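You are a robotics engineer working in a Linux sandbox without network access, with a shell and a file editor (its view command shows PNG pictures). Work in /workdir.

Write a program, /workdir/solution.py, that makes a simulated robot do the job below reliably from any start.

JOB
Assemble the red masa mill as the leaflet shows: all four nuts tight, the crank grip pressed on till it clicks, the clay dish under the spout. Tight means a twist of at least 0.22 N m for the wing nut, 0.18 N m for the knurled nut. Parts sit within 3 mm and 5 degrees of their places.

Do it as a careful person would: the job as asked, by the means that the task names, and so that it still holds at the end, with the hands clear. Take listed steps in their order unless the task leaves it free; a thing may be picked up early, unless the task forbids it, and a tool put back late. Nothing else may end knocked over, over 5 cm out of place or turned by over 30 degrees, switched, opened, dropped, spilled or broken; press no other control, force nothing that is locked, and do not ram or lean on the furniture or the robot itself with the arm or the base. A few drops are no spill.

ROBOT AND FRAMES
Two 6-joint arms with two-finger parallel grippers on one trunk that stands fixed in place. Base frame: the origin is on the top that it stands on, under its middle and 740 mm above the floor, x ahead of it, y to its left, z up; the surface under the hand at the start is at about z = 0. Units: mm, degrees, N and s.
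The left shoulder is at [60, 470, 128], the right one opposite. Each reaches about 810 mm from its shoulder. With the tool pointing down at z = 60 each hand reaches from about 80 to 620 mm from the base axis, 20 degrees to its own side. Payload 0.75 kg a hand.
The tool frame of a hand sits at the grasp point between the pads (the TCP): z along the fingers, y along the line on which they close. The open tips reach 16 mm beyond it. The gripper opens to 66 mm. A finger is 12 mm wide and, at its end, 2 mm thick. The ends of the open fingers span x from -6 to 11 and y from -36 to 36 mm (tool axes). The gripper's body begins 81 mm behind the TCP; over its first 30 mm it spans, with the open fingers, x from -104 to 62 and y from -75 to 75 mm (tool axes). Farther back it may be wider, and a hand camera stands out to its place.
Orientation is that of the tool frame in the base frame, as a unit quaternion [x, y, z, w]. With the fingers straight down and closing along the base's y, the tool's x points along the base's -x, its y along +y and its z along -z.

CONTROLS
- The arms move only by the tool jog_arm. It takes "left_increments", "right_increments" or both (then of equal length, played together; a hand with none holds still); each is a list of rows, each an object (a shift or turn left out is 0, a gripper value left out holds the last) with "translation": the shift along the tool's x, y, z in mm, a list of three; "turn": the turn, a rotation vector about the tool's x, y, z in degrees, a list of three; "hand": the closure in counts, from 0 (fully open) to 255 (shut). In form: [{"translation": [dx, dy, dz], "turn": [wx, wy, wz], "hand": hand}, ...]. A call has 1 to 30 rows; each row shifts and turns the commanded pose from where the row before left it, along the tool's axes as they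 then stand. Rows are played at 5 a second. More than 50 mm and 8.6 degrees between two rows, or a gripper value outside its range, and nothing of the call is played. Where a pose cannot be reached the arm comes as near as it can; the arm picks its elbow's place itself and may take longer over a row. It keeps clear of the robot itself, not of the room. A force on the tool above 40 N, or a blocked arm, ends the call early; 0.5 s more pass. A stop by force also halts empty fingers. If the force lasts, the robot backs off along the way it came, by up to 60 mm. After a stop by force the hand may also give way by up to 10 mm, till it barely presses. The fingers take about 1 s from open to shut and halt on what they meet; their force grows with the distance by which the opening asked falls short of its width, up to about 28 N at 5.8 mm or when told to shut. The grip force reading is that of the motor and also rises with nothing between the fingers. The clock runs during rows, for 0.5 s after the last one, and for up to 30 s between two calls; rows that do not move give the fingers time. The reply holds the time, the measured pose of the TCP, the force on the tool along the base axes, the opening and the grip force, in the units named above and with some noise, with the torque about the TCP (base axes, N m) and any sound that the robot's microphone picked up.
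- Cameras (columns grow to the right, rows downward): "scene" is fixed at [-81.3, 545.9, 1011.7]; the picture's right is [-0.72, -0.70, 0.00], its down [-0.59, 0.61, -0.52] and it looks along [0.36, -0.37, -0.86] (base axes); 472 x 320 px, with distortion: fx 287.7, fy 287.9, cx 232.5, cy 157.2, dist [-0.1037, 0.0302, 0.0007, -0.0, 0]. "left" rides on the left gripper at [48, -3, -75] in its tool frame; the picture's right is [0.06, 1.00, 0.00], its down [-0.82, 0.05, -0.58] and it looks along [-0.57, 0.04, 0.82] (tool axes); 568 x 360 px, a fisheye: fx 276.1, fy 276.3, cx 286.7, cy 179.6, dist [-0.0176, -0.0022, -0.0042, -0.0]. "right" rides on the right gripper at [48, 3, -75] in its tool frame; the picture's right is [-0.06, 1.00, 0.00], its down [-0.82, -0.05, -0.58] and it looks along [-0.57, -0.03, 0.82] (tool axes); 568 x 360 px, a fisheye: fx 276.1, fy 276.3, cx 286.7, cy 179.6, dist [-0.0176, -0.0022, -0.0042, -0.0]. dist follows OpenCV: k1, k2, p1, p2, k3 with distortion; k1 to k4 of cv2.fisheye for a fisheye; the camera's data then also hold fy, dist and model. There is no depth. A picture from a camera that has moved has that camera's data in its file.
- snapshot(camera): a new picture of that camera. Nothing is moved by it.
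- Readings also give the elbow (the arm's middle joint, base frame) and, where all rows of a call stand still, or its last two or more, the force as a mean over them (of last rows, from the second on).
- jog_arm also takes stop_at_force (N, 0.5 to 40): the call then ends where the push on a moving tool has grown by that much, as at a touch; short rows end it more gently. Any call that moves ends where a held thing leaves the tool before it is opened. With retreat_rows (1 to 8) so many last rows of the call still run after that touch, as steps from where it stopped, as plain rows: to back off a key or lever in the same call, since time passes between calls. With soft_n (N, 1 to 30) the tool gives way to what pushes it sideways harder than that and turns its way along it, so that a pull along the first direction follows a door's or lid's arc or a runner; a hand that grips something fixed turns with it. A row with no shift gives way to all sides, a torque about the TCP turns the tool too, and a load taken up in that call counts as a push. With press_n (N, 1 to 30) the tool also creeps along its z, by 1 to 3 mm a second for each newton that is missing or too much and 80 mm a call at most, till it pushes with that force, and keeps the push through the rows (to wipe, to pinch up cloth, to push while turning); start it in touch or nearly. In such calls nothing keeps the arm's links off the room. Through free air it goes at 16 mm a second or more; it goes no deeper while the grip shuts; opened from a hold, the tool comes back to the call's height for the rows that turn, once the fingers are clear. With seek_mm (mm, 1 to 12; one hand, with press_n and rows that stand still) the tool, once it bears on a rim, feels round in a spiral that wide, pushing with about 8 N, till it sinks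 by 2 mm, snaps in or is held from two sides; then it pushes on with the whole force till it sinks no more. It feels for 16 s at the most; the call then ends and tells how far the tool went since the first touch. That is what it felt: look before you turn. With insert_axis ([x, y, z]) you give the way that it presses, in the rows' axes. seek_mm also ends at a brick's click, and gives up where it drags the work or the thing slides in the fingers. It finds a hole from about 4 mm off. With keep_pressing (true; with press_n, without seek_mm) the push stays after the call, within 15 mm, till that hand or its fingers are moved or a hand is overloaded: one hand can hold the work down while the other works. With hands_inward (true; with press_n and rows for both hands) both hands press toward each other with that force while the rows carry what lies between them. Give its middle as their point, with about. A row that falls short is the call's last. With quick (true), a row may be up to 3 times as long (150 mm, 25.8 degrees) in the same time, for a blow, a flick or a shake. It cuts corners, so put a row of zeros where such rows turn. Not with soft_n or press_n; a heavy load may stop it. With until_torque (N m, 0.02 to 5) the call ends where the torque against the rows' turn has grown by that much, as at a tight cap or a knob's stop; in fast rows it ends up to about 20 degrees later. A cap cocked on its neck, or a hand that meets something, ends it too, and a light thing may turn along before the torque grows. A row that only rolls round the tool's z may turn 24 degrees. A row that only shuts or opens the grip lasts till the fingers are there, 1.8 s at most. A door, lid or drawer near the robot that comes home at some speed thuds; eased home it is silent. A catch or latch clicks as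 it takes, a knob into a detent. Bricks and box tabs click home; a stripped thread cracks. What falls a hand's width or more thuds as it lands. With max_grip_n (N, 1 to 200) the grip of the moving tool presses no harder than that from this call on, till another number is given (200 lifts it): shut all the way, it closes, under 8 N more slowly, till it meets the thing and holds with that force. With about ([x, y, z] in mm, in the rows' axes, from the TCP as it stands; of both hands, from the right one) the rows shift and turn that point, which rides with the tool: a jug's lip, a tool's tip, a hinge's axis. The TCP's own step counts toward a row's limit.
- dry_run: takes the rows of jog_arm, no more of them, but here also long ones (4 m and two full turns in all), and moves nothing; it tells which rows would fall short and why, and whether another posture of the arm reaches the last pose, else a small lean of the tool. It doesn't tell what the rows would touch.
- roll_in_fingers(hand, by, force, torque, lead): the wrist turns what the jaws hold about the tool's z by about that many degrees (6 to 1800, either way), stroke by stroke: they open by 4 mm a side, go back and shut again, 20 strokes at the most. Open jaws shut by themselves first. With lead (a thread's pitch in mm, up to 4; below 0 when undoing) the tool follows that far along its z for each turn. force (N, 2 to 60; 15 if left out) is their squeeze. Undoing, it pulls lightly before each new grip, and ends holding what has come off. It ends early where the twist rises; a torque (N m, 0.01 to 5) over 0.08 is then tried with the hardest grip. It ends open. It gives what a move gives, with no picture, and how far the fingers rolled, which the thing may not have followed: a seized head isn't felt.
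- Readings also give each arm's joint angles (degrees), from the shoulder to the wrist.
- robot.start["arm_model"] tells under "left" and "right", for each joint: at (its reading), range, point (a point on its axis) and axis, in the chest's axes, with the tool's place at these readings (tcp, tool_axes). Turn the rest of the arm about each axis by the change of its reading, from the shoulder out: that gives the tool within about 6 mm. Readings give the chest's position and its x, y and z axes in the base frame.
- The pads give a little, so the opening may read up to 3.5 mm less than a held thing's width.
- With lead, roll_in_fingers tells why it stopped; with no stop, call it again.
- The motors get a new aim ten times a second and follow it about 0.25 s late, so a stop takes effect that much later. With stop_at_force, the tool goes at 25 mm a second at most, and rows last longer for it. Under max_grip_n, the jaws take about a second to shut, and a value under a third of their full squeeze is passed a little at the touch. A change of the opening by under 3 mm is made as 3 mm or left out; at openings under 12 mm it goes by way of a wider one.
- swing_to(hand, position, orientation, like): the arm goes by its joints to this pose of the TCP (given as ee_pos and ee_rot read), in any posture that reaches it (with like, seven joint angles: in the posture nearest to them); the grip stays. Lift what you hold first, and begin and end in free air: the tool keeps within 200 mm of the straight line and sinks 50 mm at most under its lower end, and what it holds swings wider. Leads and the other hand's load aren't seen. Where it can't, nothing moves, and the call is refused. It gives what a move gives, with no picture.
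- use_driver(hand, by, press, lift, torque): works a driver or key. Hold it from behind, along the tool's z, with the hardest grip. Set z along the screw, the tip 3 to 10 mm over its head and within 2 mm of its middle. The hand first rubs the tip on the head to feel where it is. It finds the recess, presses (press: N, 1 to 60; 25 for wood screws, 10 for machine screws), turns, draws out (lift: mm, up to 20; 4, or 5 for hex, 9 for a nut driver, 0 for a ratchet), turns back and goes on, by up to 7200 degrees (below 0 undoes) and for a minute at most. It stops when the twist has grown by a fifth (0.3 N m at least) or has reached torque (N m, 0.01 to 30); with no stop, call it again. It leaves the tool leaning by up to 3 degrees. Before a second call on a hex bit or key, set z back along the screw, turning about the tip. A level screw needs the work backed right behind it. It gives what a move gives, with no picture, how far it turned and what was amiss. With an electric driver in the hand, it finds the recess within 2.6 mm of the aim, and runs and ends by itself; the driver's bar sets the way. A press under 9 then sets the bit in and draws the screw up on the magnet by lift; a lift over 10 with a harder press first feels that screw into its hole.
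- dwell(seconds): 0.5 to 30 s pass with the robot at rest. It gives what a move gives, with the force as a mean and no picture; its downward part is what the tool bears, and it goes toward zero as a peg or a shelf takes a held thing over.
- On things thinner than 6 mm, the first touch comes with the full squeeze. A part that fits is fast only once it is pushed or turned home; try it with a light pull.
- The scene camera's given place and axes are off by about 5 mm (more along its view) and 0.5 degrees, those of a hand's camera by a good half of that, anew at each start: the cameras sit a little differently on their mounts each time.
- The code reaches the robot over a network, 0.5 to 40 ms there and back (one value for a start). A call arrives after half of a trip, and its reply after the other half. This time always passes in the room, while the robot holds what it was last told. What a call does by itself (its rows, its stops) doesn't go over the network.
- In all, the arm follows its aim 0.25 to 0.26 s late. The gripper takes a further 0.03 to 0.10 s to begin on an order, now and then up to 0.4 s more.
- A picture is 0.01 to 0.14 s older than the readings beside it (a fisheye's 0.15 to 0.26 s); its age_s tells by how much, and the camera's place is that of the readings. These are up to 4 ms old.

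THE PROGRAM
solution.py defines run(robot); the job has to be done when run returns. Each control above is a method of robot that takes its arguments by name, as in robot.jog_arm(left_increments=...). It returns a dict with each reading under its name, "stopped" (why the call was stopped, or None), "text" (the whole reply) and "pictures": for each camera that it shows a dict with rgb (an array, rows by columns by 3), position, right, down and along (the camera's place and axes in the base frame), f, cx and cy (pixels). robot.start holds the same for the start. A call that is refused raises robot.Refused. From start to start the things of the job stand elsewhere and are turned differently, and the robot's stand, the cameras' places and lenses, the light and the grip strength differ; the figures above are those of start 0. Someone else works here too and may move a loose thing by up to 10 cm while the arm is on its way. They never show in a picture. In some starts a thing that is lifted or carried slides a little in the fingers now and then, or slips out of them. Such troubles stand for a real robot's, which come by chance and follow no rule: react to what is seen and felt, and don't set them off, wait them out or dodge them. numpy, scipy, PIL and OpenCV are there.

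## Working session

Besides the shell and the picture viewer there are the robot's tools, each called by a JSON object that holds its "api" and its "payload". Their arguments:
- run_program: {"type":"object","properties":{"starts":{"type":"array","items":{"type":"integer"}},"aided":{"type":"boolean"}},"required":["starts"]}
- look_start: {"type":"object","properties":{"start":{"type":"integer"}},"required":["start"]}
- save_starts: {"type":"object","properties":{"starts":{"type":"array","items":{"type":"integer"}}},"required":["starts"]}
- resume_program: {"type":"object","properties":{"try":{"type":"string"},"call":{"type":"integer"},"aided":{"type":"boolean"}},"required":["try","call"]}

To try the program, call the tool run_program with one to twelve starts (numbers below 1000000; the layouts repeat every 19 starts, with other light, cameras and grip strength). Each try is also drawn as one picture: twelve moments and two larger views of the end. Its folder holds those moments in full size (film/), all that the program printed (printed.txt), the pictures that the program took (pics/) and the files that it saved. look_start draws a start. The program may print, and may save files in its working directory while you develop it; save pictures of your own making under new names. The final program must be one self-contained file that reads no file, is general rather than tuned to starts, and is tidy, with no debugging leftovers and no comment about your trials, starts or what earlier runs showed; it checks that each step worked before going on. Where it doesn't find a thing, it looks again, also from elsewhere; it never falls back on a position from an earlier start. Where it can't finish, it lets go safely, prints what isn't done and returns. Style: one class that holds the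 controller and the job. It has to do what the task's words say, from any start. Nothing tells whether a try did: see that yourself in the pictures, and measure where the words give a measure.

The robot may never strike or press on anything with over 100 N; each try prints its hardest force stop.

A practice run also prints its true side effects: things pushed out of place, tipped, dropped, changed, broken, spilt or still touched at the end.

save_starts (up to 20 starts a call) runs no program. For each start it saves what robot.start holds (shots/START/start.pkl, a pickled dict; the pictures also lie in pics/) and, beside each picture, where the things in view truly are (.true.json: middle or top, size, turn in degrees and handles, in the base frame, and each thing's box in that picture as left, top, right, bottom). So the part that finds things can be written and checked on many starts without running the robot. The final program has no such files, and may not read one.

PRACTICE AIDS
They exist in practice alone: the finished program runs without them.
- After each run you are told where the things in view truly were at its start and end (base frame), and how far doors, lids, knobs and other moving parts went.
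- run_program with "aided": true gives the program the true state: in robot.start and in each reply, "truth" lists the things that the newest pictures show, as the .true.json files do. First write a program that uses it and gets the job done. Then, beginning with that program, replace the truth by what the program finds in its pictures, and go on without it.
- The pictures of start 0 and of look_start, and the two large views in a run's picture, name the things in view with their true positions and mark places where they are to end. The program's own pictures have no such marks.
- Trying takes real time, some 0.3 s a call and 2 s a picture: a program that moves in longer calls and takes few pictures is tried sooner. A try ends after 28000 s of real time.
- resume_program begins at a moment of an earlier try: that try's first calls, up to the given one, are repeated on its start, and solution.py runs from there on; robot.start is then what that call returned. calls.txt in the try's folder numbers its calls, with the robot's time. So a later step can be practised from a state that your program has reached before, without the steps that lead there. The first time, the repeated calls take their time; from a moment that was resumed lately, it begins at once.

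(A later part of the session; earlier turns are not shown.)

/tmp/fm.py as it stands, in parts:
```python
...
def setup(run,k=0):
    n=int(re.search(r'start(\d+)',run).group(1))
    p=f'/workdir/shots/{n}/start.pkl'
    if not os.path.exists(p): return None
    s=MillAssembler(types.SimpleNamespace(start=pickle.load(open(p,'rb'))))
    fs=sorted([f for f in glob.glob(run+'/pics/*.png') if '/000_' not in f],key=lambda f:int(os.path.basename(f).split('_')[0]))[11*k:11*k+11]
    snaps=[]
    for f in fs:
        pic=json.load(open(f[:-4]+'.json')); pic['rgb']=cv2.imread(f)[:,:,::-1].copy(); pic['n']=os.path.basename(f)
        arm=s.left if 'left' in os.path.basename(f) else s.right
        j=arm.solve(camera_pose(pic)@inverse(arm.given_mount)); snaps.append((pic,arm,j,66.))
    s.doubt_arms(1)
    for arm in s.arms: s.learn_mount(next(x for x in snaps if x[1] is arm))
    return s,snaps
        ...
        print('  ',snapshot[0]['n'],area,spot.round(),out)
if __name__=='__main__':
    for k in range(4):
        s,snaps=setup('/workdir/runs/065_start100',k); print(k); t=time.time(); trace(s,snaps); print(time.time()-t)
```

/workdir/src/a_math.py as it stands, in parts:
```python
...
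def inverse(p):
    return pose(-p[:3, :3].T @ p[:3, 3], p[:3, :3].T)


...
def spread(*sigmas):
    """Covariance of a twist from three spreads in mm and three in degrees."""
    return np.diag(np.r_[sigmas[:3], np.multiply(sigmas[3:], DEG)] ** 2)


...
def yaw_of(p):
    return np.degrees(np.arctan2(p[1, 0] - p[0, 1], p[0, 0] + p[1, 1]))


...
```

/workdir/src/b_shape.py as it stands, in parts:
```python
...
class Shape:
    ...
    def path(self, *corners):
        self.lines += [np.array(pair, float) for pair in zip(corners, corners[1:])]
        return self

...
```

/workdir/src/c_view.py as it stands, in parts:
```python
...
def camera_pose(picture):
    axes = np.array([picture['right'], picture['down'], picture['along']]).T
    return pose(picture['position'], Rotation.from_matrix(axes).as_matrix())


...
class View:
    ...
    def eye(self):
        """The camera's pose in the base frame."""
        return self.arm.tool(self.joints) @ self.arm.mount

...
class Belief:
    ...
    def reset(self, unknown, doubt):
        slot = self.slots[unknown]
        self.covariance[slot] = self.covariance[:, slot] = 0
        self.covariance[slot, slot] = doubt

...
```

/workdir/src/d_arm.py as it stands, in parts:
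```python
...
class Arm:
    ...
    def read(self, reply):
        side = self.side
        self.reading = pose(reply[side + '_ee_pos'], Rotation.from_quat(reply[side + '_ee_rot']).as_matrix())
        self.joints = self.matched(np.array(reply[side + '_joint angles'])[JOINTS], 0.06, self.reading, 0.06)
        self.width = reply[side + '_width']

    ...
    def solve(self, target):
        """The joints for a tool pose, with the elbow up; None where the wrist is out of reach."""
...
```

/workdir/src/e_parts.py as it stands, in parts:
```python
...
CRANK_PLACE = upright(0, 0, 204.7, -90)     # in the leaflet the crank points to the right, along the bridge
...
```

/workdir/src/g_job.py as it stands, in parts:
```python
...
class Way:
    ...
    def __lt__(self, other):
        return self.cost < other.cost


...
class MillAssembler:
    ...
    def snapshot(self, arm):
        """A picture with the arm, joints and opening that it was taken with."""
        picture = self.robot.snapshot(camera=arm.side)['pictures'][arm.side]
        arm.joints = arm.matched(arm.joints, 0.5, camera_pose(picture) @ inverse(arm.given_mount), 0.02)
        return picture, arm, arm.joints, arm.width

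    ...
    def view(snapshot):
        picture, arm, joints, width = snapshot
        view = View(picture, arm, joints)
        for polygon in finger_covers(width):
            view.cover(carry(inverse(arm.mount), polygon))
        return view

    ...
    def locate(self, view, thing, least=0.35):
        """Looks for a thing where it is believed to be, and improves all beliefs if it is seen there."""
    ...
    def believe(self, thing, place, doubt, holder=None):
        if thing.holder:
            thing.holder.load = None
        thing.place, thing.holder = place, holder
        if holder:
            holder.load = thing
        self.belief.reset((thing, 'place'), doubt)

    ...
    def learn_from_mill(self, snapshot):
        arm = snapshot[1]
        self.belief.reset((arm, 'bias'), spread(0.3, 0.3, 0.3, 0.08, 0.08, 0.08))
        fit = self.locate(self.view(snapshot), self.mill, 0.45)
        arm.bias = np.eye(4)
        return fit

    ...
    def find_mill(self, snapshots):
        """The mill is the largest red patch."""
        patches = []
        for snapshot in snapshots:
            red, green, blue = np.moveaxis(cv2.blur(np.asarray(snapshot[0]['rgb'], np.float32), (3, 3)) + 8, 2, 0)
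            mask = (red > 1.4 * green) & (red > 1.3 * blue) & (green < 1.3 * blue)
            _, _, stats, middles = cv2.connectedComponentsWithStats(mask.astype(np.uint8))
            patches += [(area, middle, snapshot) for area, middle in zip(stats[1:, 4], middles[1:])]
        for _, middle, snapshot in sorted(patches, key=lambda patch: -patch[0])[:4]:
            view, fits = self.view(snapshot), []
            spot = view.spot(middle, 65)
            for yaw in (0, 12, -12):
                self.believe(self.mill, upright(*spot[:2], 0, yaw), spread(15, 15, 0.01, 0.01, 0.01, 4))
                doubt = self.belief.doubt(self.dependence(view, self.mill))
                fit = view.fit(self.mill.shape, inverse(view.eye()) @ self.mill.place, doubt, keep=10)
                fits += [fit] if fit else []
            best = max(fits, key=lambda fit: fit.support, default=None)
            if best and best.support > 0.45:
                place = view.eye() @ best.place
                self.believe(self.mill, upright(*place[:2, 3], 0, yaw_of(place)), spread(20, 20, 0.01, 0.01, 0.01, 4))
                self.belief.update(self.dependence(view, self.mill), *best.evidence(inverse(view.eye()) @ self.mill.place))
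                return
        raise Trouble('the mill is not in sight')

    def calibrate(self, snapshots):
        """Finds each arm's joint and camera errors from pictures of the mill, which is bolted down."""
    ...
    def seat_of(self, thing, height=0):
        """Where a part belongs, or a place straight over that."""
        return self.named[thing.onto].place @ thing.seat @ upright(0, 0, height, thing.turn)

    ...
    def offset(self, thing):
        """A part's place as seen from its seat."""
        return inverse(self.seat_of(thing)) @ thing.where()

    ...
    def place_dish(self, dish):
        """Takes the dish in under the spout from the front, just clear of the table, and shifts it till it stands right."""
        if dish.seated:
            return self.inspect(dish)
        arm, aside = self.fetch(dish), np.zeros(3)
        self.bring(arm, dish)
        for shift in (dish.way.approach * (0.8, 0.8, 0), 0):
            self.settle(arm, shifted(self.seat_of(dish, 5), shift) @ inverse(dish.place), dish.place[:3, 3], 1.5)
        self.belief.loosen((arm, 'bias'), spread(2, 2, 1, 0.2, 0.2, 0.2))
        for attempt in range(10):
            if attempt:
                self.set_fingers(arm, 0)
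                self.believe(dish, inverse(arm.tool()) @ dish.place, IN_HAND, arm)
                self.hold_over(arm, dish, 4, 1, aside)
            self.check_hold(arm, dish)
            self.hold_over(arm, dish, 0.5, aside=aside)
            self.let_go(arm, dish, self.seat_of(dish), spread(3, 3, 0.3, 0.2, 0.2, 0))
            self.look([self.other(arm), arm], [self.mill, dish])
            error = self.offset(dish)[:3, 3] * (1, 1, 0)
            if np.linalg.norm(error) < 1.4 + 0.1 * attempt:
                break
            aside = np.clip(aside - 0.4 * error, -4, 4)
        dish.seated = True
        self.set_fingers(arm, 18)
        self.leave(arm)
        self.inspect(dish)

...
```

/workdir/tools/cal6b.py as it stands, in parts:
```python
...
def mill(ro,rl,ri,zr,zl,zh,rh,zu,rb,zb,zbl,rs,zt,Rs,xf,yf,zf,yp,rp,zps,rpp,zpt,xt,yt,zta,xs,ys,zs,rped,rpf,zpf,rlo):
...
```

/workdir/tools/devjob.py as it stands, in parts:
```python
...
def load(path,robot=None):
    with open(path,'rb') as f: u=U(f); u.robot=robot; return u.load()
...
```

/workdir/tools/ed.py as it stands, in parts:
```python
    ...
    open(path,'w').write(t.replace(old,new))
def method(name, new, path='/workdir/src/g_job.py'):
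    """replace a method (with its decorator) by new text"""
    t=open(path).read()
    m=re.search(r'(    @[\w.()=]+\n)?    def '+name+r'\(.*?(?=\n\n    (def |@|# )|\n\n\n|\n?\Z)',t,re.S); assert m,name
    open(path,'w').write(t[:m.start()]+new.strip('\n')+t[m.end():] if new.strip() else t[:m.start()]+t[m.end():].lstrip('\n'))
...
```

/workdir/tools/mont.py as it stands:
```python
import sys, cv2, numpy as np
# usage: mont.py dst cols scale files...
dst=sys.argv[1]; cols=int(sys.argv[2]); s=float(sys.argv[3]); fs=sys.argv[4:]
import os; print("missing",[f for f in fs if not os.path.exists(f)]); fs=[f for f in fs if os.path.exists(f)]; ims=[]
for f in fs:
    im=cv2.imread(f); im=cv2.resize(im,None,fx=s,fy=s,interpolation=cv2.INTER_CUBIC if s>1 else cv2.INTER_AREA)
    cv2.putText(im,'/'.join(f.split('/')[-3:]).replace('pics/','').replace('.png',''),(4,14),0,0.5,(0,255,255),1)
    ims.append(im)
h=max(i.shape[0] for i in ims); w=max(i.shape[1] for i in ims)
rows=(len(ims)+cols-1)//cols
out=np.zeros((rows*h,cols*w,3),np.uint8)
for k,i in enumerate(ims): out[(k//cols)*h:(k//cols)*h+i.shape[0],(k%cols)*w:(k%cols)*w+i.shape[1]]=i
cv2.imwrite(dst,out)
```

```bash
cd /workdir; python - <<'EOF'
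p='src/g_job.py'; s=open(p).read()
old='''            best = max(fits, key=lambda fit: fit.support, default=None)
            if best and best.support > 0.45:
                place = view.eye() @ best.place
'''
new='''            best = max(fits, key=lambda fit: fit.support, default=None)
            for _ in range(3):   # from so rough a guess, one fit only gets part of the way
                best = best and view.fit(self.mill.shape, best.place, spread(3, 3, 3, 1.5, 1.5, 1.5), keep=10)
            if best and best.support > 0.45:
                place = view.eye() @ best.place
'''
assert s.count(old)==1; open(p,'w').write(s.replace(old,new))
EOF
cat > /tmp/fm3.py <<'EOF'
exec(open('/tmp/fm.py').read().split("if __name__")[0])
def replay(run):
    k=3 if 'start100' in run else 0
    s,snaps=setup(run,0)
    fs=sorted([f for f in glob.glob(run+'/pics/*.png') if '/000_' not in f],key=lambda f:int(os.path.basename(f).split('_')[0]))[11*k+11:11*k+23]
    q={'left':[],'right':[]}; seen_right=False
    for f in fs:
        side='left' if 'left' in os.path.basename(f) else 'right'
        if side=='left' and seen_right: break
        seen_right|=side=='right'; q[side].append(f)
    def photograph(arm,*a,**kw):
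        if not q[arm.side]: return None
        f=q[arm.side].pop(0); pic=json.load(open(f[:-4]+'.json')); pic['rgb']=cv2.imread(f)[:,:,::-1].copy(); pic['n']=os.path.basename(f)
        return pic,arm,arm.solve(camera_pose(pic)@inverse(arm.given_mount)),66.
    s.photograph=photograph; s.park=lambda arm:None
    log=[]; lm=s.learn_from_mill
    def learn(snapshot):
        fit=lm(snapshot); log.append(snapshot[1].side[0]+('%d'%(100*fit.support) if fit else '--')); return fit
    s.learn_from_mill=learn
    s.find_mill(snaps); first=s.mill.place[:3,3].round(1)
    try: s.calibrate(snaps)
    except Trouble as t: print('TROUBLE',t)
    n=len(snaps)-11
    print(run[5:],first,'->',s.mill.place[:3,3].round(1),'%.1f'%yaw_of(s.mill.place),s.left.offsets.round(1),s.right.offsets.round(1)); print('    first',' '.join(log[:n])); print('    last ',' '.join(log[-len(snaps):]),flush=True)
for run in sys.argv[1:]: replay(run)
EOF
time (python /tmp/fm3.py runs/065_start100 runs/065_start{96,103,107,108,109,110,111,113,124} > /tmp/a.txt 2>&1 &  python /tmp/fm3.py runs/064_start* > /tmp/b.txt 2>&1; wait); cat /tmp/a.txt /tmp/b.txt
```

```text
065_start100 [393.3  84.7  -0. ] -> [399.3  86.3   0. ] -0.5 [-1.1 -0.1 -0.1  4.3 -1.9  2.1] [-1.6 -0.5  0.1  2.7  0.5 -1.8]
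    first l64 l62 l64 l65 r59 r62 r57 r56
    last  r59 r63 r65 r-- r55 l70 l49 l65 l58 l58 l64 l64 l62 l63 l65 r56 r59 r55 r54
065_start96 [388.7  87.5  -0. ] -> [389.   91.5  -0. ] 0.3 [-1.1 -0.2  0.1  2.1  2.4 -1.3] [-1.2 -0.3  0.4  4.4  1.2 -0.3]
    first l51 l61 l55 l58 r52 r61 r50 r49
    last  r55 r60 r63 r80 r53 l58 l-- l59 l53 l56 l54 l50 l60 l54 l58 r49 r58 r-- r46
065_start103 [404.7  99.2   0. ] -> [397.6  88.6  -0. ] -0.6 [ 2.   0.4 -0.3 -4.  -2.2 -0.7] [-0.7  0.2 -0.5  0.4  1.8 -0.8]
    first l63 l67 l65 l68 r57 r60 r55 r62
    last  r61 r61 r69 r47 r59 l75 l54 l64 l60 l65 l66 l62 l67 l65 l68 r58 r60 r54 r62
065_start107 [391.4  89.   -0. ] -> [390.   88.4  -0. ] 0.0 [-0.7 -0.1  0.1  2.3  1.  -0.6] [ 1.4  0.1  0.  -4.3  1.2  1. ]
    first l57 l60 l58 l60 r60 r60 r59 r61
    last  r59 r63 r62 r-- r57 l61 l51 l59 l54 l52 l60 l55 l59 l57 l59 r59 r59 r59 r61
065_start108 [388.9  89.3  -0. ] -> [393.7  93.3  -0. ] 0.3 [-0.  -0.1  0.2 -0.8  0.2  3. ] [ 0.4 -0.1  0.  -0.1 -0.6  0.4]
    first l63 l58 l59 l63 r61 r67 r58 r62
    last  r65 r63 r70 r-- r62 l71 l55 l65 l58 l58 l62 l62 l58 l59 l62 r61 r66 r57 r62
065_start109 [403.8  98.9  -0. ] -> [396.1  91.   -0. ] 0.2 [ 0.2 -0.1  0.  -0.7 -0.7 -5.4] [ 0.8 -0.  -0.4 -2.  -0.2 -0.2]
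    first l56 l56 l56 l63 r57 r61 r57 r60
    last  r61 r61 r66 r-- r60 l65 l-- l63 l53 l55 l54 l55 l56 l56 l64 r56 r60 r55 r60
065_start110 [396.9  88.8  -0. ] -> [400.6  87.7  -0. ] -0.6 [ 0.9  0.  -0.1 -1.  -2.5  3.1] [-0.9 -0.1 -0.3  0.5  0.8 -2.2]
    first l62 l62 l62 l67 r60 r62 r59 r60
    last  r59 r62 r68 r-- r60 l76 l53 l70 l58 l62 l63 l62 l62 l62 l67 r60 r61 r59 r59
065_start111 [380.5  87.5  -0. ] -> [386.1  93.8  -0. ] 0.6 [-0.7 -0.3  0.3  0.3  2.9  1.8] [ 1.3  0.   0.1 -1.6  0.9 -3.6]
    first l66 l67 l65 l70 r62 r60 r56 r59
    last  r62 r58 r69 r81 r63 l76 l92 l68 l62 l63 l68 l66 l67 l65 l70 r61 r58 r48 r59
065_start113 [393.8  91.   -0. ] -> [395.2  91.2  -0. ] -0.0 [ 0.1 -0.2 -0.1 -0.8  0.3 -0.3] [-0.  -0.2 -0.1  0.4  0.1 -0.6]
    first l61 l58 l61 l62 r63 r64 r58 r63
    last  r65 r65 r70 r-- r64 l73 l-- l68 l57 l60 l65 l61 l59 l60 l61 r62 r63 r55 r62
065_start124 [403.3  95.9  -0. ] -> [402.9  92.5  -0. ] 0.4 [ 0.3  0.1 -0.1 -1.6 -2.1 -0.8] [ 1.5  0.4 -0.9 -2.9 -2.6 -3.4]
    first l61 l63 l60 l66 r61 r60 r58 r54
    last  r62 r58 r68 r-- r65 l68 l50 l67 l58 l61 l61 l57 l62 l59 l65 r61 r60 r59 r59
064_start101 [394.6  87.4  -0. ] -> [396.9  89.5  -0. ] -0.1 [-0.1 -0.1 -0.   0.5 -0.6  1.4] [-0.5 -0.2  0.   0.8  0.1 -1.8]
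    first l64 l67 l65 l70 r59 r61 r53 r59
    last  r62 r62 r70 r85 r60 l80 l54 l66 l62 l67 l64 l64 l66 l64 l70 r58 r59 r51 r57
064_start102 [403.6  93.6  -0. ] -> [397.8  86.5  -0. ] -0.5 [ 0.3 -0.1  0.1  0.7 -2.4 -2.3] [ 0.2  0.   0.1 -2.5  0.5  2.3]
    first l65 l62 l62 l63 r59 r64 r56 r54
    last  r61 r60 r62 r-- r57 l70 l54 l67 l57 l63 l60 l65 l62 l61 l63 r58 r63 r54 r49
064_start104 [402.6  94.7   0. ] -> [398.1  89.1  -0. ] -0.4 [ 1.6  0.4 -0.2 -3.2 -2.1  1.8] [-0.3  0.2 -0.5 -0.2  1.2 -5. ]
    first l63 l65 l62 l71 r58 r64 r56 r58
    last  r59 r64 r64 r86 r59 l77 l62 l68 l62 l62 l63 l62 l64 l61 l70 r58 r63 r56 r57
064_start105 [403.9  95.2   0. ] -> [403.   92.6  -0. ] 0.4 [ 0.3  0.   0.  -1.6 -2.3 -0.8] [ 1.5  0.4 -0.9 -3.  -2.6 -3.3]
    first l65 l66 l66 l69 r56 r58 r56 r52
    last  r58 r56 r62 r-- r59 l76 l-- l72 l63 l70 l66 l65 l65 l65 l68 r56 r56 r56 r55
064_start106 [401.5 103.9  -0. ] -> [393.4  88.6  -0. ] -0.6 [ 2.   0.5 -0.7 -4.1 -0.2 -3.5] [ 0.9  0.5 -0.5 -3.8  2.1  0.5]
    first l57 l61 l60 l60 r-- r62 r55 r56
    last  r59 r66 r68 r-- r53 l64 l-- l61 l56 l55 l61 l56 l61 l60 l60 r61 r63 r55 r56
064_start112 [382.4  81.7  -0. ] -> [393.8  91.1  -0. ] 0.1 [-0.4 -0.2  0.2  0.5  0.1  7.1] [-0.  -0.3  0.1  0.4  0.3 -5.1]
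    first l59 l60 l59 l61 r59 r58 r55 r55
    last  r55 r60 r58 r71 r52 l71 l51 l62 l55 l58 l63 l58 l61 l59 l61 r56 r56 r53 r54
064_start95 [395.6  96.1  -0. ] -> [394.2  94.2  -0. ] 0.6 [-0.2  0.1 -0.4 -1.2  1.8 -3.5] [-0.  -0.2  0.1  1.7 -1.3  4.2]
    first l63 l61 l58 l67 r62 r61 r55 r59 r48 r--
    last  r62 r58 r67 r-- r55 l69 l-- l68 l58 l58 l60 l62 l61 l57 l67 r59 r59 r54 r58 r48 r--
064_start97 [388.6  86.3  -0. ] -> [395.3  93.8  -0. ] 0.8 [-1.4 -0.3  0.1  1.4  1.4  0.4] [ 0.2 -0.1  0.   1.  -1.7  2.1]
    first l64 l65 l60 l68 r57 r62 r56 r58
    last  r59 r58 r66 r-- r59 l73 l50 l68 l58 l60 l63 l62 l65 l59 l68 r55 r59 r54 r56
064_start98 [385.9  85.1  -0. ] -> [393.1  93.1  -0. ] 0.9 [-1.5 -0.2  0.2  2.   2.   1.2] [ 1.   0.1 -0.3 -1.2 -1.1 -1. ]
    first l68 l68 l64 l70 r58 r62 r55 r59
    last  r64 r57 r70 r-- r61 l76 l61 l71 l61 l65 l65 l67 l68 l63 l70 r57 r61 r54 r57
064_start99 [395.2  95.9  -0. ] -> [393.8  94.4  -0. ] 0.4 [ 0.9  0.1  0.  -3.8  0.7  0.1] [ 0.9 -0.  -0.2 -1.2 -0.2  0.4]
    first l63 l65 l62 l70 r49 r49 r45 r49
    last  r49 r51 r51 r-- r45 l75 l-- l69 l60 l62 l62 l63 l66 l62 l70 r49 r48 r45 r47
real	1m48.252s
user	3m28.964s
sys	0m2.327s
```

```bash
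cd /workdir; python - <<'EOF'
import cv2,numpy as np,glob
ims=[]
for n in (96,100,103,107,108,109,110,111,113,124):
    f=sorted(glob.glob(f'runs/065_start{n}/film/*.png'))[-1]; im=cv2.imread(f); print(n,f,im.shape)
    h,w=im.shape[:2]; c=im[int(.08*h):int(.68*h),int(.25*w):int(.68*w)]; c=cv2.resize(c,(400,380),interpolation=cv2.INTER_CUBIC); cv2.putText(c,str(n),(5,18),0,.7,(0,255,255),2); ims.append(c)
ims+=[np.zeros_like(ims[0])]*2
cv2.imwrite('v/ends065.png',np.vstack([np.hstack(ims[i:i+4]) for i in (0,4,8)]))
EOF
```

```text
96 runs/065_start96/film/11_1938s.png (400, 640, 3)
100 runs/065_start100/film/11_2393s.png (400, 640, 3)
103 runs/065_start103/film/11_2028s.png (400, 640, 3)
107 runs/065_start107/film/11_1961s.png (400, 640, 3)
108 runs/065_start108/film/11_2293s.png (400, 640, 3)
109 runs/065_start109/film/11_2162s.png (400, 640, 3)
110 runs/065_start110/film/11_2016s.png (400, 640, 3)
111 runs/065_start111/film/11_1989s.png (400, 640, 3)
113 runs/065_start113/film/11_1982s.png (400, 640, 3)
124 runs/065_start124/film/11_2081s.png (400, 640, 3)
```

View /workdir/v/ends065.png

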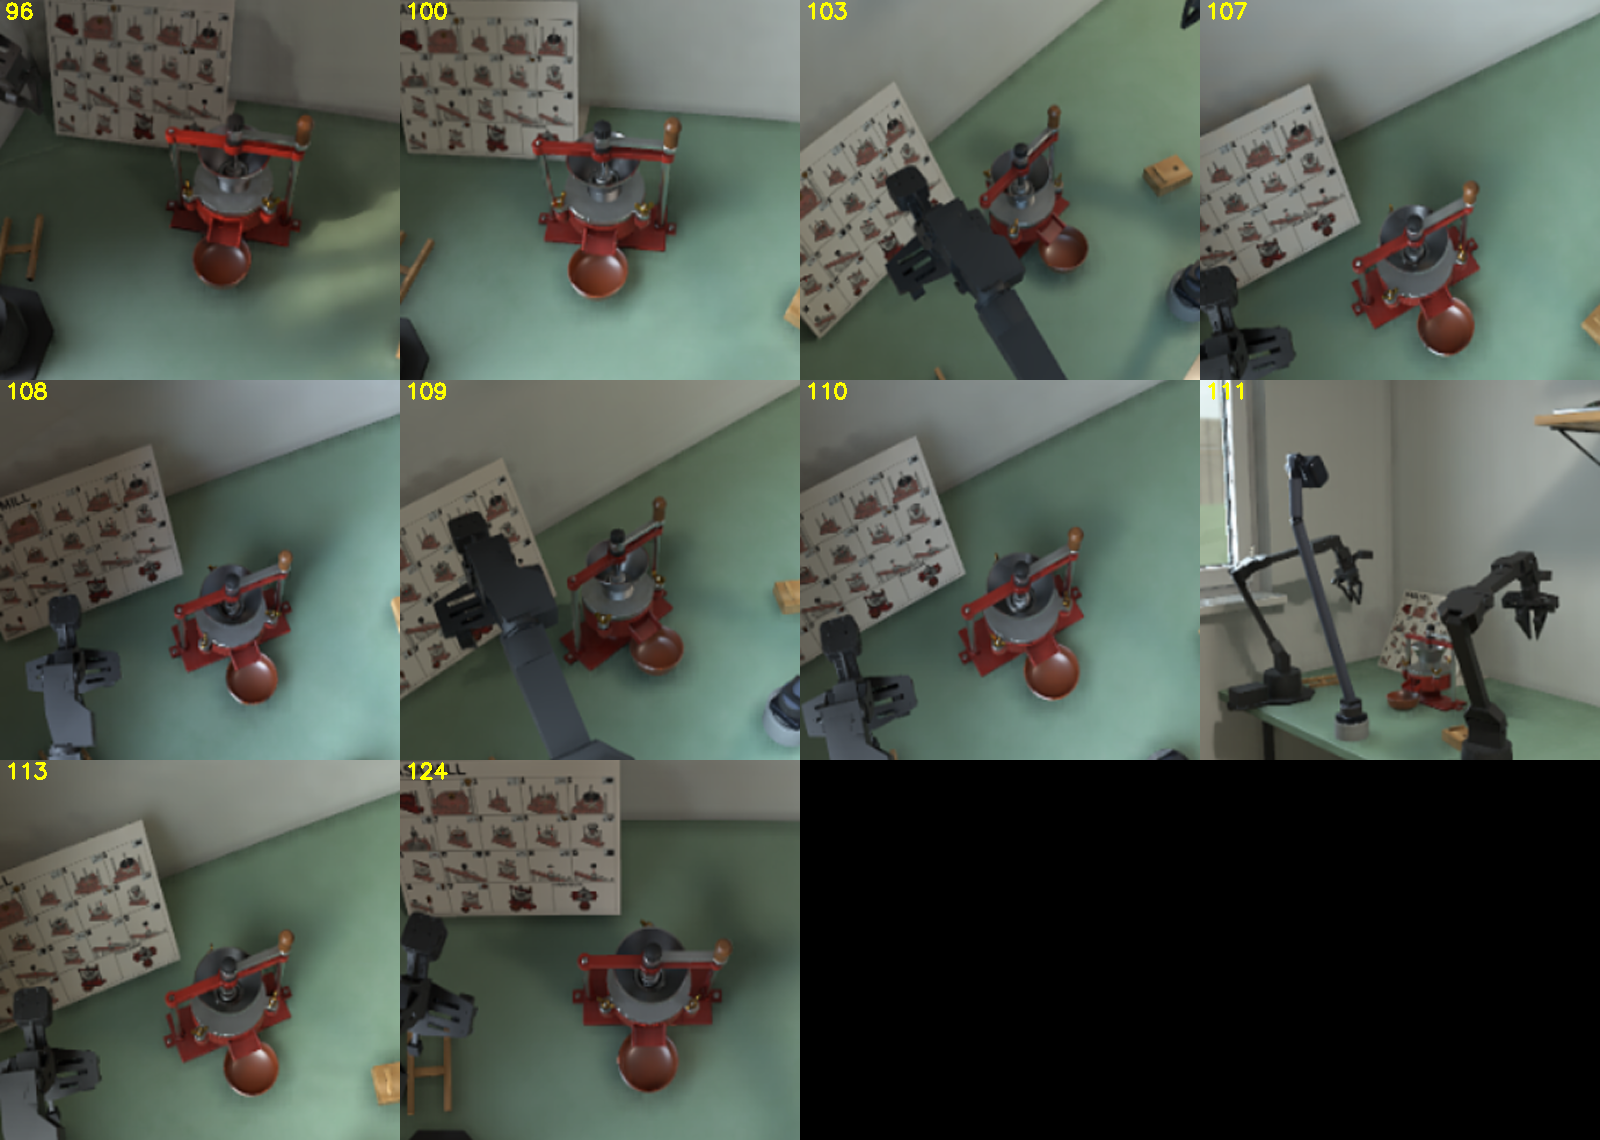

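```bash
cd /workdir; cat > /tmp/fm4.py <<'EOF'
src=open('/tmp/fm3.py').read().split('for run in sys.argv')[0]
exec(src)
import types
least=float(sys.argv[1]); _imread=cv2.imread; rng=np.random.default_rng(1)
def bad(f):
    im=_imread(f).astype(np.float32)
    if blur: im=cv2.GaussianBlur(im,(0,0),blur)+rng.normal(0,noise,im.shape)
    return im.clip(0,255).astype(np.uint8)
cv2.imread=bad
def lfm(self,snapshot):
    arm=snapshot[1]; self.belief.reset((arm,'bias'),spread(.3,.3,.3,.08,.08,.08)); fit=self.locate(self.view(snapshot),self.mill,least); arm.bias=np.eye(4); return fit
MillAssembler.learn_from_mill=lfm
for run,blur,noise in (('runs/064_start99',0,0),('runs/064_start99',.9,3),('runs/065_start96',.9,3),('runs/065_start100',1.2,4),('runs/064_start106',1.2,4)):
    print(least,blur,noise,end=' ')
    try: replay(run)
    except Trouble as t: print(run,'TROUBLE',t)
EOF
(python /tmp/fm4.py 0.45 > /tmp/a.txt 2>&1 &  python /tmp/fm4.py 0.35 > /tmp/b.txt 2>&1; wait); cat /tmp/a.txt /tmp/b.txt
```

```text
0.45 0 0 064_start99 [395.2  95.9  -0. ] -> [393.8  94.4  -0. ] 0.4 [ 0.9  0.1  0.  -3.8  0.7  0.1] [ 0.9 -0.  -0.2 -1.2 -0.2  0.4]
    first l63 l65 l62 l70 r49 r49 r45 r49
    last  r49 r51 r51 r-- r45 l75 l-- l69 l60 l62 l62 l63 l66 l62 l70 r49 r48 r45 r47
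0.45 0.9 3 TROUBLE the mill does not show clearly enough
064_start99 [396.1  95.3  -0. ] -> [394.4  95.6  -0. ] 0.4 [ 0.8  0.1  0.1 -3.8  0.7  0.1] [ 0.9  0.  -0.5 -1.1 -0.3  0.5]
    first l58 l58 l56 l62 r45 r-- r-- r--
    last  r-- r47 r-- r-- r-- l63 l-- l62 l55 l53 l56 l57 l59 l56 l62 r47 r-- r-- r--
0.45 0.9 3 065_start96 [388.8  88.2  -0. ] -> [388.9  92.1  -0. ] 0.3 [-1.2 -0.3  0.1  2.1  2.5 -1.3] [-1.2 -0.2  0.3  4.4  1.2 -0.3]
    first l46 l55 l50 l51 r46 r56 r45 r--
    last  r50 r56 r55 r74 r-- l49 l-- l53 l48 l47 l49 l-- l54 l50 l51 r45 r54 r-- r--
0.45 1.2 4 065_start100 [393.2  84.8  -0. ] -> [399.   85.7  -0. ] -0.5 [-1.1 -0.2 -0.1  4.3 -1.9  2.1] [-1.8 -0.5  0.1  2.8  0.6 -2. ]
    first l53 l55 l53 l56 r47 r52 r47 r--
    last  r47 r52 r53 r-- r-- l57 l-- l55 l49 l48 l55 l52 l55 l53 l56 r-- r48 r45 r--
0.45 1.2 4 064_start106 [402.4 103.4  -0. ] -> [393.3  89.2  -0. ] -0.7 [ 2.   0.4 -0.6 -4.1 -0.2 -3.5] [ 1.   0.5 -0.5 -3.9  2.   0.6]
    first l46 l50 l48 l48 r-- r55 r47 r--
    last  r47 r55 r55 r-- r-- l55 l-- l53 l48 l48 l51 l45 l50 l49 l49 r49 r56 r46 r--
0.35 0 0 064_start99 [395.2  95.9  -0. ] -> [393.8  94.4  -0. ] 0.4 [ 0.9  0.1  0.  -3.8  0.7  0.1] [ 0.9 -0.  -0.2 -1.2 -0.2  0.4]
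    first l63 l65 l62 l70 r49 r49 r45 r49
    last  r49 r51 r51 r-- r45 l75 l-- l69 l60 l62 l62 l63 l66 l62 l70 r49 r48 r45 r47
0.35 0.9 3 064_start99 [396.1  95.3  -0. ] -> [393.8  94.5  -0. ] 0.4 [ 0.9  0.1  0.  -3.8  0.7  0.1] [ 0.9 -0.  -0.2 -1.2 -0.2  0.4]
    first l58 l58 l56 l62 r45 r44 r40 r42
    last  r43 r47 r43 r-- r39 l64 l-- l62 l55 l53 l56 l57 l59 l56 l62 r45 r43 r40 r40
0.35 0.9 3 065_start96 [388.8  88.2  -0. ] -> [389.3  92.2  -0. ] 0.3 [-1.3 -0.3  0.2  2.1  2.4 -1.3] [-1.3 -0.2  0.4  4.4  1.1 -0.4]
    first l46 l55 l50 l51 r46 r56 r45 r41
    last  r50 r56 r55 r73 r44 l49 l37 l53 l48 l47 l49 l44 l54 l50 l51 r45 r54 r40 r39
0.35 1.2 4 065_start100 [393.2  84.8  -0. ] -> [399.4  86.6   0. ] -0.5 [-1.2 -0.2 -0.1  4.3 -1.8  2.1] [-1.6 -0.5  0.1  2.7  0.5 -1.7]
    first l53 l55 l53 l56 r47 r52 r47 r44
    last  r47 r52 r53 r47 r41 l56 l44 l55 l49 l47 l55 l52 l55 l53 l56 r45 r48 r45 r42
0.35 1.2 4 064_start106 [402.4 103.4  -0. ] -> [392.6  88.3  -0. ] -0.7 [ 2.1  0.5 -0.7 -4.1 -0.2 -3.5] [ 1.   0.2 -0.2 -3.8  2.   0.5]
    first l46 l50 l48 l48 r42 r55 r46 r39
    last  r47 r55 r56 r-- r44 l55 l-- l54 l47 l48 l50 l45 l50 l49 l49 r49 r56 r46 r42
```

```bash
cd /workdir; for n in 96 100 103 107 108 109 110 111 113 124; do echo -n "$n: "; tail -90 runs/065_start$n/calls.txt | awk '{printf "%s", substr($4,1,2)=="sn"?"S":(substr($4,1,2)=="sw"?"w":".")}'; echo; done; for n in 103 108; do ls runs/065_start$n/pics | grep png | sort -n | tail -14 | tr '\n' ' '; echo; done
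```

```text
96: S....S...SS..SS.......SS...S.w..........S....S....SS....SS.......SS.....SS........SS..SS..
100: ..............SS...S...w..........S..........S...SS..SS...SS..SS...SS....SS.......SS..SS..
103: .S...SS.SS...............SS...S....w..........S........S....SS..SS...SS.....SS....SS..SS..
107: SS.....S.........S...SS....SS.........SS...S....w..........S.....S..SS...SS.......SS..SS..
108: ................SS...S....w..........S........S....SS....SS........SS...SS........SS..SS..
109: ..SS.SS...........SS...S...w..........S......S...SS...SS........SS......SS........SS..SS..
110: ......S.........S...SS........SS........SS....SS........SS..SS.......SS.....SS....SS..SS..
111: ...SS....SS................SS...S.w.........S....S....SS....SS......SS......SS....SS..SS..
113: SS.....S.......S...SS.......SS............SS...S..w..........S......S...SS....SS..SS..SS..
124: ...SS...S...w...........S.........S...SS...SS........SS.....SS........SS...SS.....SS..SS..
1204_right.png 1214_right.png 1219_right.png 1220_left.png 1223_right.png 1224_left.png 1228_left.png 1229_right.png 1235_right.png 1236_left.png 1241_left.png 1242_right.png 1245_left.png 1246_right.png 
1399_right.png 1408_right.png 1413_right.png 1414_left.png 1419_right.png 1420_left.png 1429_left.png 1430_right.png 1434_right.png 1435_left.png 1444_left.png 1445_right.png 1448_left.png 1449_right.png 
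```

```bash
cd /workdir; python - <<'EOF'
p='src/g_job.py'; s=open(p).read()
for old,new in (("fit = self.locate(self.view(snapshot), self.mill, 0.45)","fit = self.locate(self.view(snapshot), self.mill)"),("if best and best.support > 0.45:\n                place","if best and best.support > 0.38:\n                place")):
    assert s.count(old)==1; s=s.replace(old,new)
open(p,'w').write(s)
EOF
cat > /tmp/fd.py <<'EOF'
src=open('/tmp/fm3.py').read().split('for run in sys.argv')[0].replace("    n=len(snaps)-11","    return s\n    n=0")
exec(src)
TR={96:(276,90),100:(275,90),103:(274,92),107:(274,90),108:(273,91),109:(275,90),110:(275,90),111:(274,90),113:(275,91),124:(274,91)}
import copy
for n in map(int,sys.argv[1:]):
    run=f'runs/065_start{n}'; s=replay(run)
    for t in s.things[2:]:
        t.turn=0
        if t.name=='crank': t.place=s.mill.place@CRANK_PLACE
        else: t.place=s.seat_of(t)
    dish=s.things[-1]
    fs=sorted(glob.glob(run+'/pics/*.png'),key=lambda f:int(os.path.basename(f).split('_')[0]))[-4:]
    out=[]
    def snap(f):
        pic=json.load(open(f[:-4]+'.json')); pic['rgb']=cv2.imread(f)[:,:,::-1].copy(); arm=s.left if 'left' in os.path.basename(f) else s.right
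        arm.joints=arm.solve(camera_pose(pic)@inverse(arm.given_mount)); return pic,arm,arm.joints,None
    for pair,wr in ((fs[:2],11),(fs[2:],18)):
        snaps=[snap(f) for f in pair]; 
        for use in ((0,1),(0,),(1,)):
            for a in s.arms: a.bias=np.eye(4); s.belief.reset((a,'bias'),spread(2,2,1,.25,.25,.25))
            s.believe(dish,s.seat_of(dish),spread(3,3,.3,.2,.2,0)); sup=[]
            views=[s.view((*snaps[i][:3],66 if snaps[i][1] is s.left else wr)) for i in use]
            for th in (s.mill,dish):
                for v in views: f=s.locate(v,th); sup.append('%s%s'%(v.arm.side[0],'%d'%(100*f.support) if f else '--'))
            out.append('%s %s'%(s.offset(dish)[:2,3].round(1),' '.join(sup)))
    print(n,'true',np.subtract(TR[n],(275,90))); print('   look   ',' | '.join(out[:3])); print('   inspect',' | '.join(out[3:]),flush=True)
EOF
(python /tmp/fd.py 103 96 100 107 109 > /tmp/a.txt 2>&1 &  python /tmp/fd.py 108 110 111 113 124 > /tmp/b.txt 2>&1; wait); cat /tmp/a.txt /tmp/b.txt; P=runs/065_start108/pics; Q=runs/065_start103/pics; python tools/mont.py v/d.png 4 0.7 $P/1444_left.png $P/1445_right.png $P/1448_left.png $P/1449_right.png $Q/1241_left.png $Q/1242_right.png $Q/1245_left.png $Q/1246_right.png
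```

```text
103 true [-1  2]
   look    [-0.4  1. ] l58 r-- l50 r52 | [-0.5  1. ] l58 l50 | [-0.1  0.7] r-- r52
   inspect [-0.7  0.8] l56 r80 l53 r49 | [-0.5  0.8] l56 l53 | [-0.8  0.4] r80 r49
96 true [1 0]
   look    [0.3 0.6] l51 r47 l42 r48 | [ 1.4 -0.2] l51 l42 | [-0.3  2. ] r47 r48
   inspect [1.2 0.4] l50 r57 l46 r49 | [ 2.  -0.3] l50 l46 | [0.4 1.4] r57 r49
100 true [0 0]
   look    [-0.3  0.5] l59 r70 l55 r53 | [-0.2  0.5] l59 l55 | [-0.4  0.4] r70 r55
   inspect [-0.4  0.8] l56 r63 l58 r56 | [0.  0.9] l56 l58 | [-0.6  0.5] r63 r56
107 true [-1  0]
   look    [-0.4 -0.1] l53 r-- l44 r49 | [-0.3 -0. ] l53 l44 | [-0.8 -0.6] r-- r49
   inspect [-0.6 -0.3] l54 r64 l46 r53 | [0.2 0.3] l54 l46 | [-2.8  0.1] r64 r46
109 true [0 0]
   look    [ 0.4 -0.4] l54 r80 l43 r49 | [ 0.6 -0.1] l54 l42 | [-1.  -1.3] r80 r49
   inspect [ 0.3 -1.3] l49 r57 l46 r49 | [ 0.3 -0.4] l49 l46 | [ 0.2 -2.7] r57 r49
108 true [-2  1]
   look    [-0.8  0.7] l57 r73 l51 r48 | [-0.6  0.9] l57 l51 | [-0.2  0.1] r73 r49
   inspect [-1.   0.3] l56 r48 l57 r55 | [-0.5  1. ] l56 l57 | [-1.3 -1.2] r48 r55
110 true [0 0]
   look    [ 0.9 -0.5] l59 r79 l52 r49 | [0.3 0. ] l59 l52 | [ 0.6 -1.1] r79 r50
   inspect [ 0.2 -0.9] l56 r61 l54 r50 | [0.2 0.1] l56 l54 | [ 0.1 -2.8] r61 r52
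111 true [-1  0]
   look    [-0.4 -0.1] l62 r-- l54 r49 | [-0.4 -0. ] l62 l54 | [-0.  -0.3] r-- r49
   inspect [-0.8 -0.3] l60 r75 l56 r50 | [-0.5  0. ] l60 l56 | [-1.1 -1.1] r75 r50
113 true [0 1]
   look    [1.  0.9] l58 r-- l49 r49 | [1.  0.9] l58 l49 | [1.  1.1] r-- r49
   inspect [0.5 0.8] l56 r71 l51 r55 | [0.5 0.7] l56 l51 | [-1.1  2.9] r71 r48
124 true [-1  1]
   look    [-0.6  0.5] l56 r62 l50 r47 | [0.4 0.8] l56 l50 | [-3.4  0.9] r62 r46
   inspect [-0.8  0.8] l52 r57 l55 r58 | [0.2 0.7] l52 l55 | [-1.8  0.8] r57 r59
missing []
```

View /workdir/v/d.png

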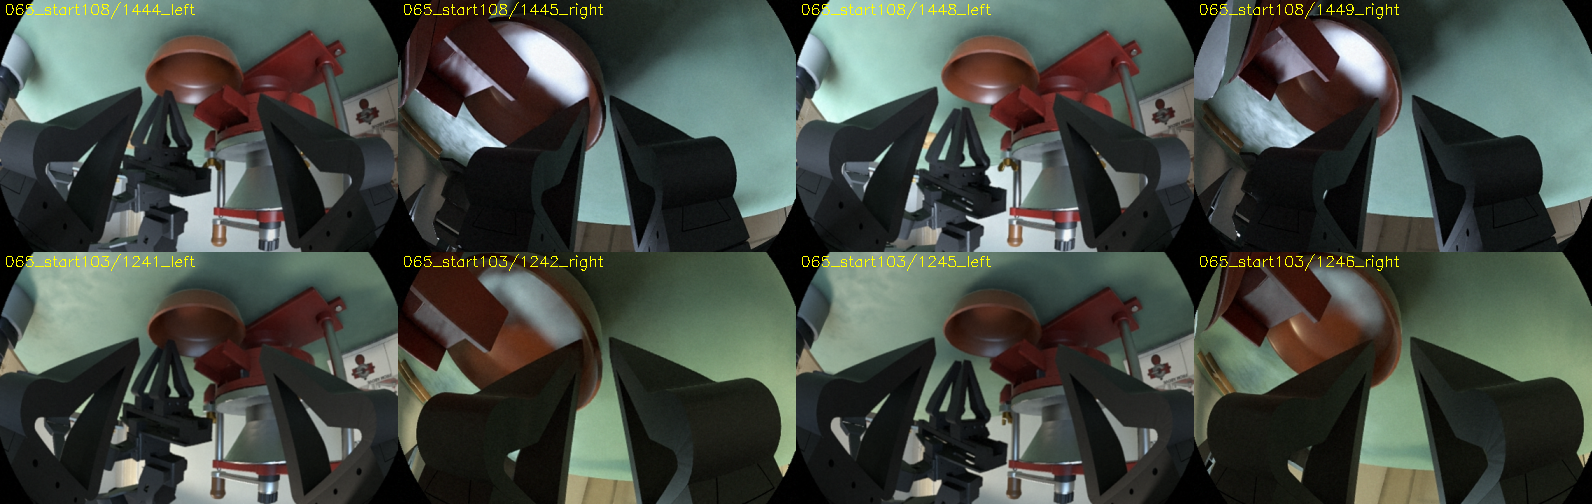

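```bash
cd /workdir; python - <<'EOF'
p='src/g_job.py'; s=open(p).read()
old="if np.linalg.norm(error) < 1.4 + 0.1 * attempt:"; assert s.count(old)==1
open(p,'w').write(s.replace(old,"if np.linalg.norm(error) < 1.1 + 0.12 * attempt:"))
EOF
for n in 108 109 96; do echo "$n: "; awk '{printf "%s", substr($4,1,2)=="sn"?"S":(substr($4,1,2)=="sw"?"w":"."); if (NR%150==0) printf " %d %ss\n", NR, $2}' runs/065_start$n/calls.txt; echo; done
```

```text
108: 
ww..S.S.S.S.S..S.S.S.S.S.S.S.S.S.S..S.S.S.S...S..............S..SS.SS.......SS....S....S...SS......SS..............SS....S....S....SS...SS.........SS. 150 274.8s
.........SS..S.....S..SS......SS...........SS...........SS....S.......S..SS..SS.............SS........SS...S....S..SS.........SS........SS...S....S..S 300 507.7s
S......SS.....SS...........SS...S.....................S..SS..SS........SS....S..............S..SS..SS......SS....S....S..SS.......SS..........SS....S. 450 722.6s
..w..w..........w....w.........w......w.w...S...........w.......S.w......w...w.....w....w..w...........S..w....w..w.....w.w.w....S..w....w..w...w.w..w 600 1061.3s
....w.......w......w.w....S.w........S.....w..........w..S........w..S..........w..S.........w...w...S..w.........w..S..........w..S.....w..S......w.. 750 1326.9s
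w...S..w........w..S.......w..S......w..S........w....w....S.....w.....w.w...S......w.....w..w...S...w.................w....w.....S..S.S..S........S.. 900 1584.0s
SS..SS.........SS...S........S...SS.SS...........SS...S.....S...SS..SS.........SS.........SS............SS............SS...S..........S.S......S.....S 1050 1811.9s
...SS...SS........SS.........SS...S....S...SS.SS..........SS...S.........S...SS....SS.........SSSS...S...........w..S...w.......w..w.....w..w..w..w..w 1200 2018.0s
..w..w..w..w..w..w..w..w..w..w..w..w..w..w..w...w..w..w.....w....SS...S.............S...SS...SS................SS...S....w..........S........S....SS.. 1350 2254.6s
..SS........SS...SS........SS..SS..
109: 
ww..S.S.S.S.S..S.S.S.S.S.S.S.S.S.S..S.S.S.S...S.....S..SS..SS........SS...S....S....SS....SS...........SS...S.....S....SS..SS.....SS...........SS..S.S 150 277.3s
.....S..SS......SS.........SS.........SS...S........S..SS...SS......SS...........SS...S......S..SS.........SS...............SS...S.....S..SS....SS.... 300 494.4s
.......SS.....SS...S.......S..SS..SS.........SS...S.......S..SS..SS.........SS...S.....S..SS......SS............SS....S...........w......w.....w.....w 450 746.1s
.w.w...S...w...........S.w........w...w...w...w...w...w.........S...w......w..w..w.....w...w...w..w.......S...w..........w..S........w..S.....w..S.... 600 1106.7s
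....w..w...S.w.....w..S..............w...w...S...w.......w..S......w...w....S..w......w...w...S..w.....w..........w..S..........w....w..S............. 750 1355.0s
.....w.....w....S...w.........w..w..S..........w..w.....S.....S..SS..SS...........SS...S.......S...SS.......SS..........SS...S.....S..SS....SS........ 900 1591.4s
.SS.......SS............SS...S...........S.S......S.......S...SS.SS...SS..........SS...S.....S...SS....SS..........SS...S.....S...SS.SS.........SSSS.. 1050 1836.2s
.S...............w..S.w..w..w..w..w..w..w..w..w..w..w..w..w..w..w..w..w..w..w..w..w..w..w..w..w..w..w....SS...S....S...SS.SS...........SS...S...w..... 1200 2086.5s
.....S......S...SS...SS........SS......SS........SS..SS..
96: 
ww..S.S.S.S.S..S.S.S.S.S.S.S.S.S.S..S.S.S.S...S.................S...SS..SS.........SS...S.....S....SS....SS......SS...S.....S....SS.SS.......SS....... 150 264.6s
.....SS..S.....S..SS.......SS.........SS.............SS...S........S..SS..SS.......SS.......SS...S....S..SS.........SS...........SS...S....S..SS....SS 300 488.9s
......SS.........SS...S.......S..SS.SS..........SS...S......S..SS..SS.....SS...S.....S..SS...SS..........SS...S....w..............w...........S...w... 450 777.1s
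.......................S..w......w...w..w...w...w...w...w...w...w.....S..w.....w..S.........w...w...S.w..........w..S......w.....w...S.w.......w..S... 600 1111.8s
..w...w....S.w......w.w...S.w.....w......w..S.....w.w....S..w.....w..w....S......S..SS.SS...........SS...S.........S...SS...SS......SS...S....S...SS.S 750 1366.0s
S.......SS......SS.........SS...S.........S.S......S.......S...SS.SS...SS..........SS...S....S...SS....SS............SS...S.......S...SS.SS..........S 900 1597.1s
SSS...S.........w..S.........w..w..w...w..w..w..w..w..w..w..w..w..w..w..w..w..w..w..w..w..w..w..w.......w.....w..w.w....SS...S....S...SS..SS.......SS. 1050 1848.9s
..S.w..........S....S....SS....SS.......SS.....SS........SS..SS..
```

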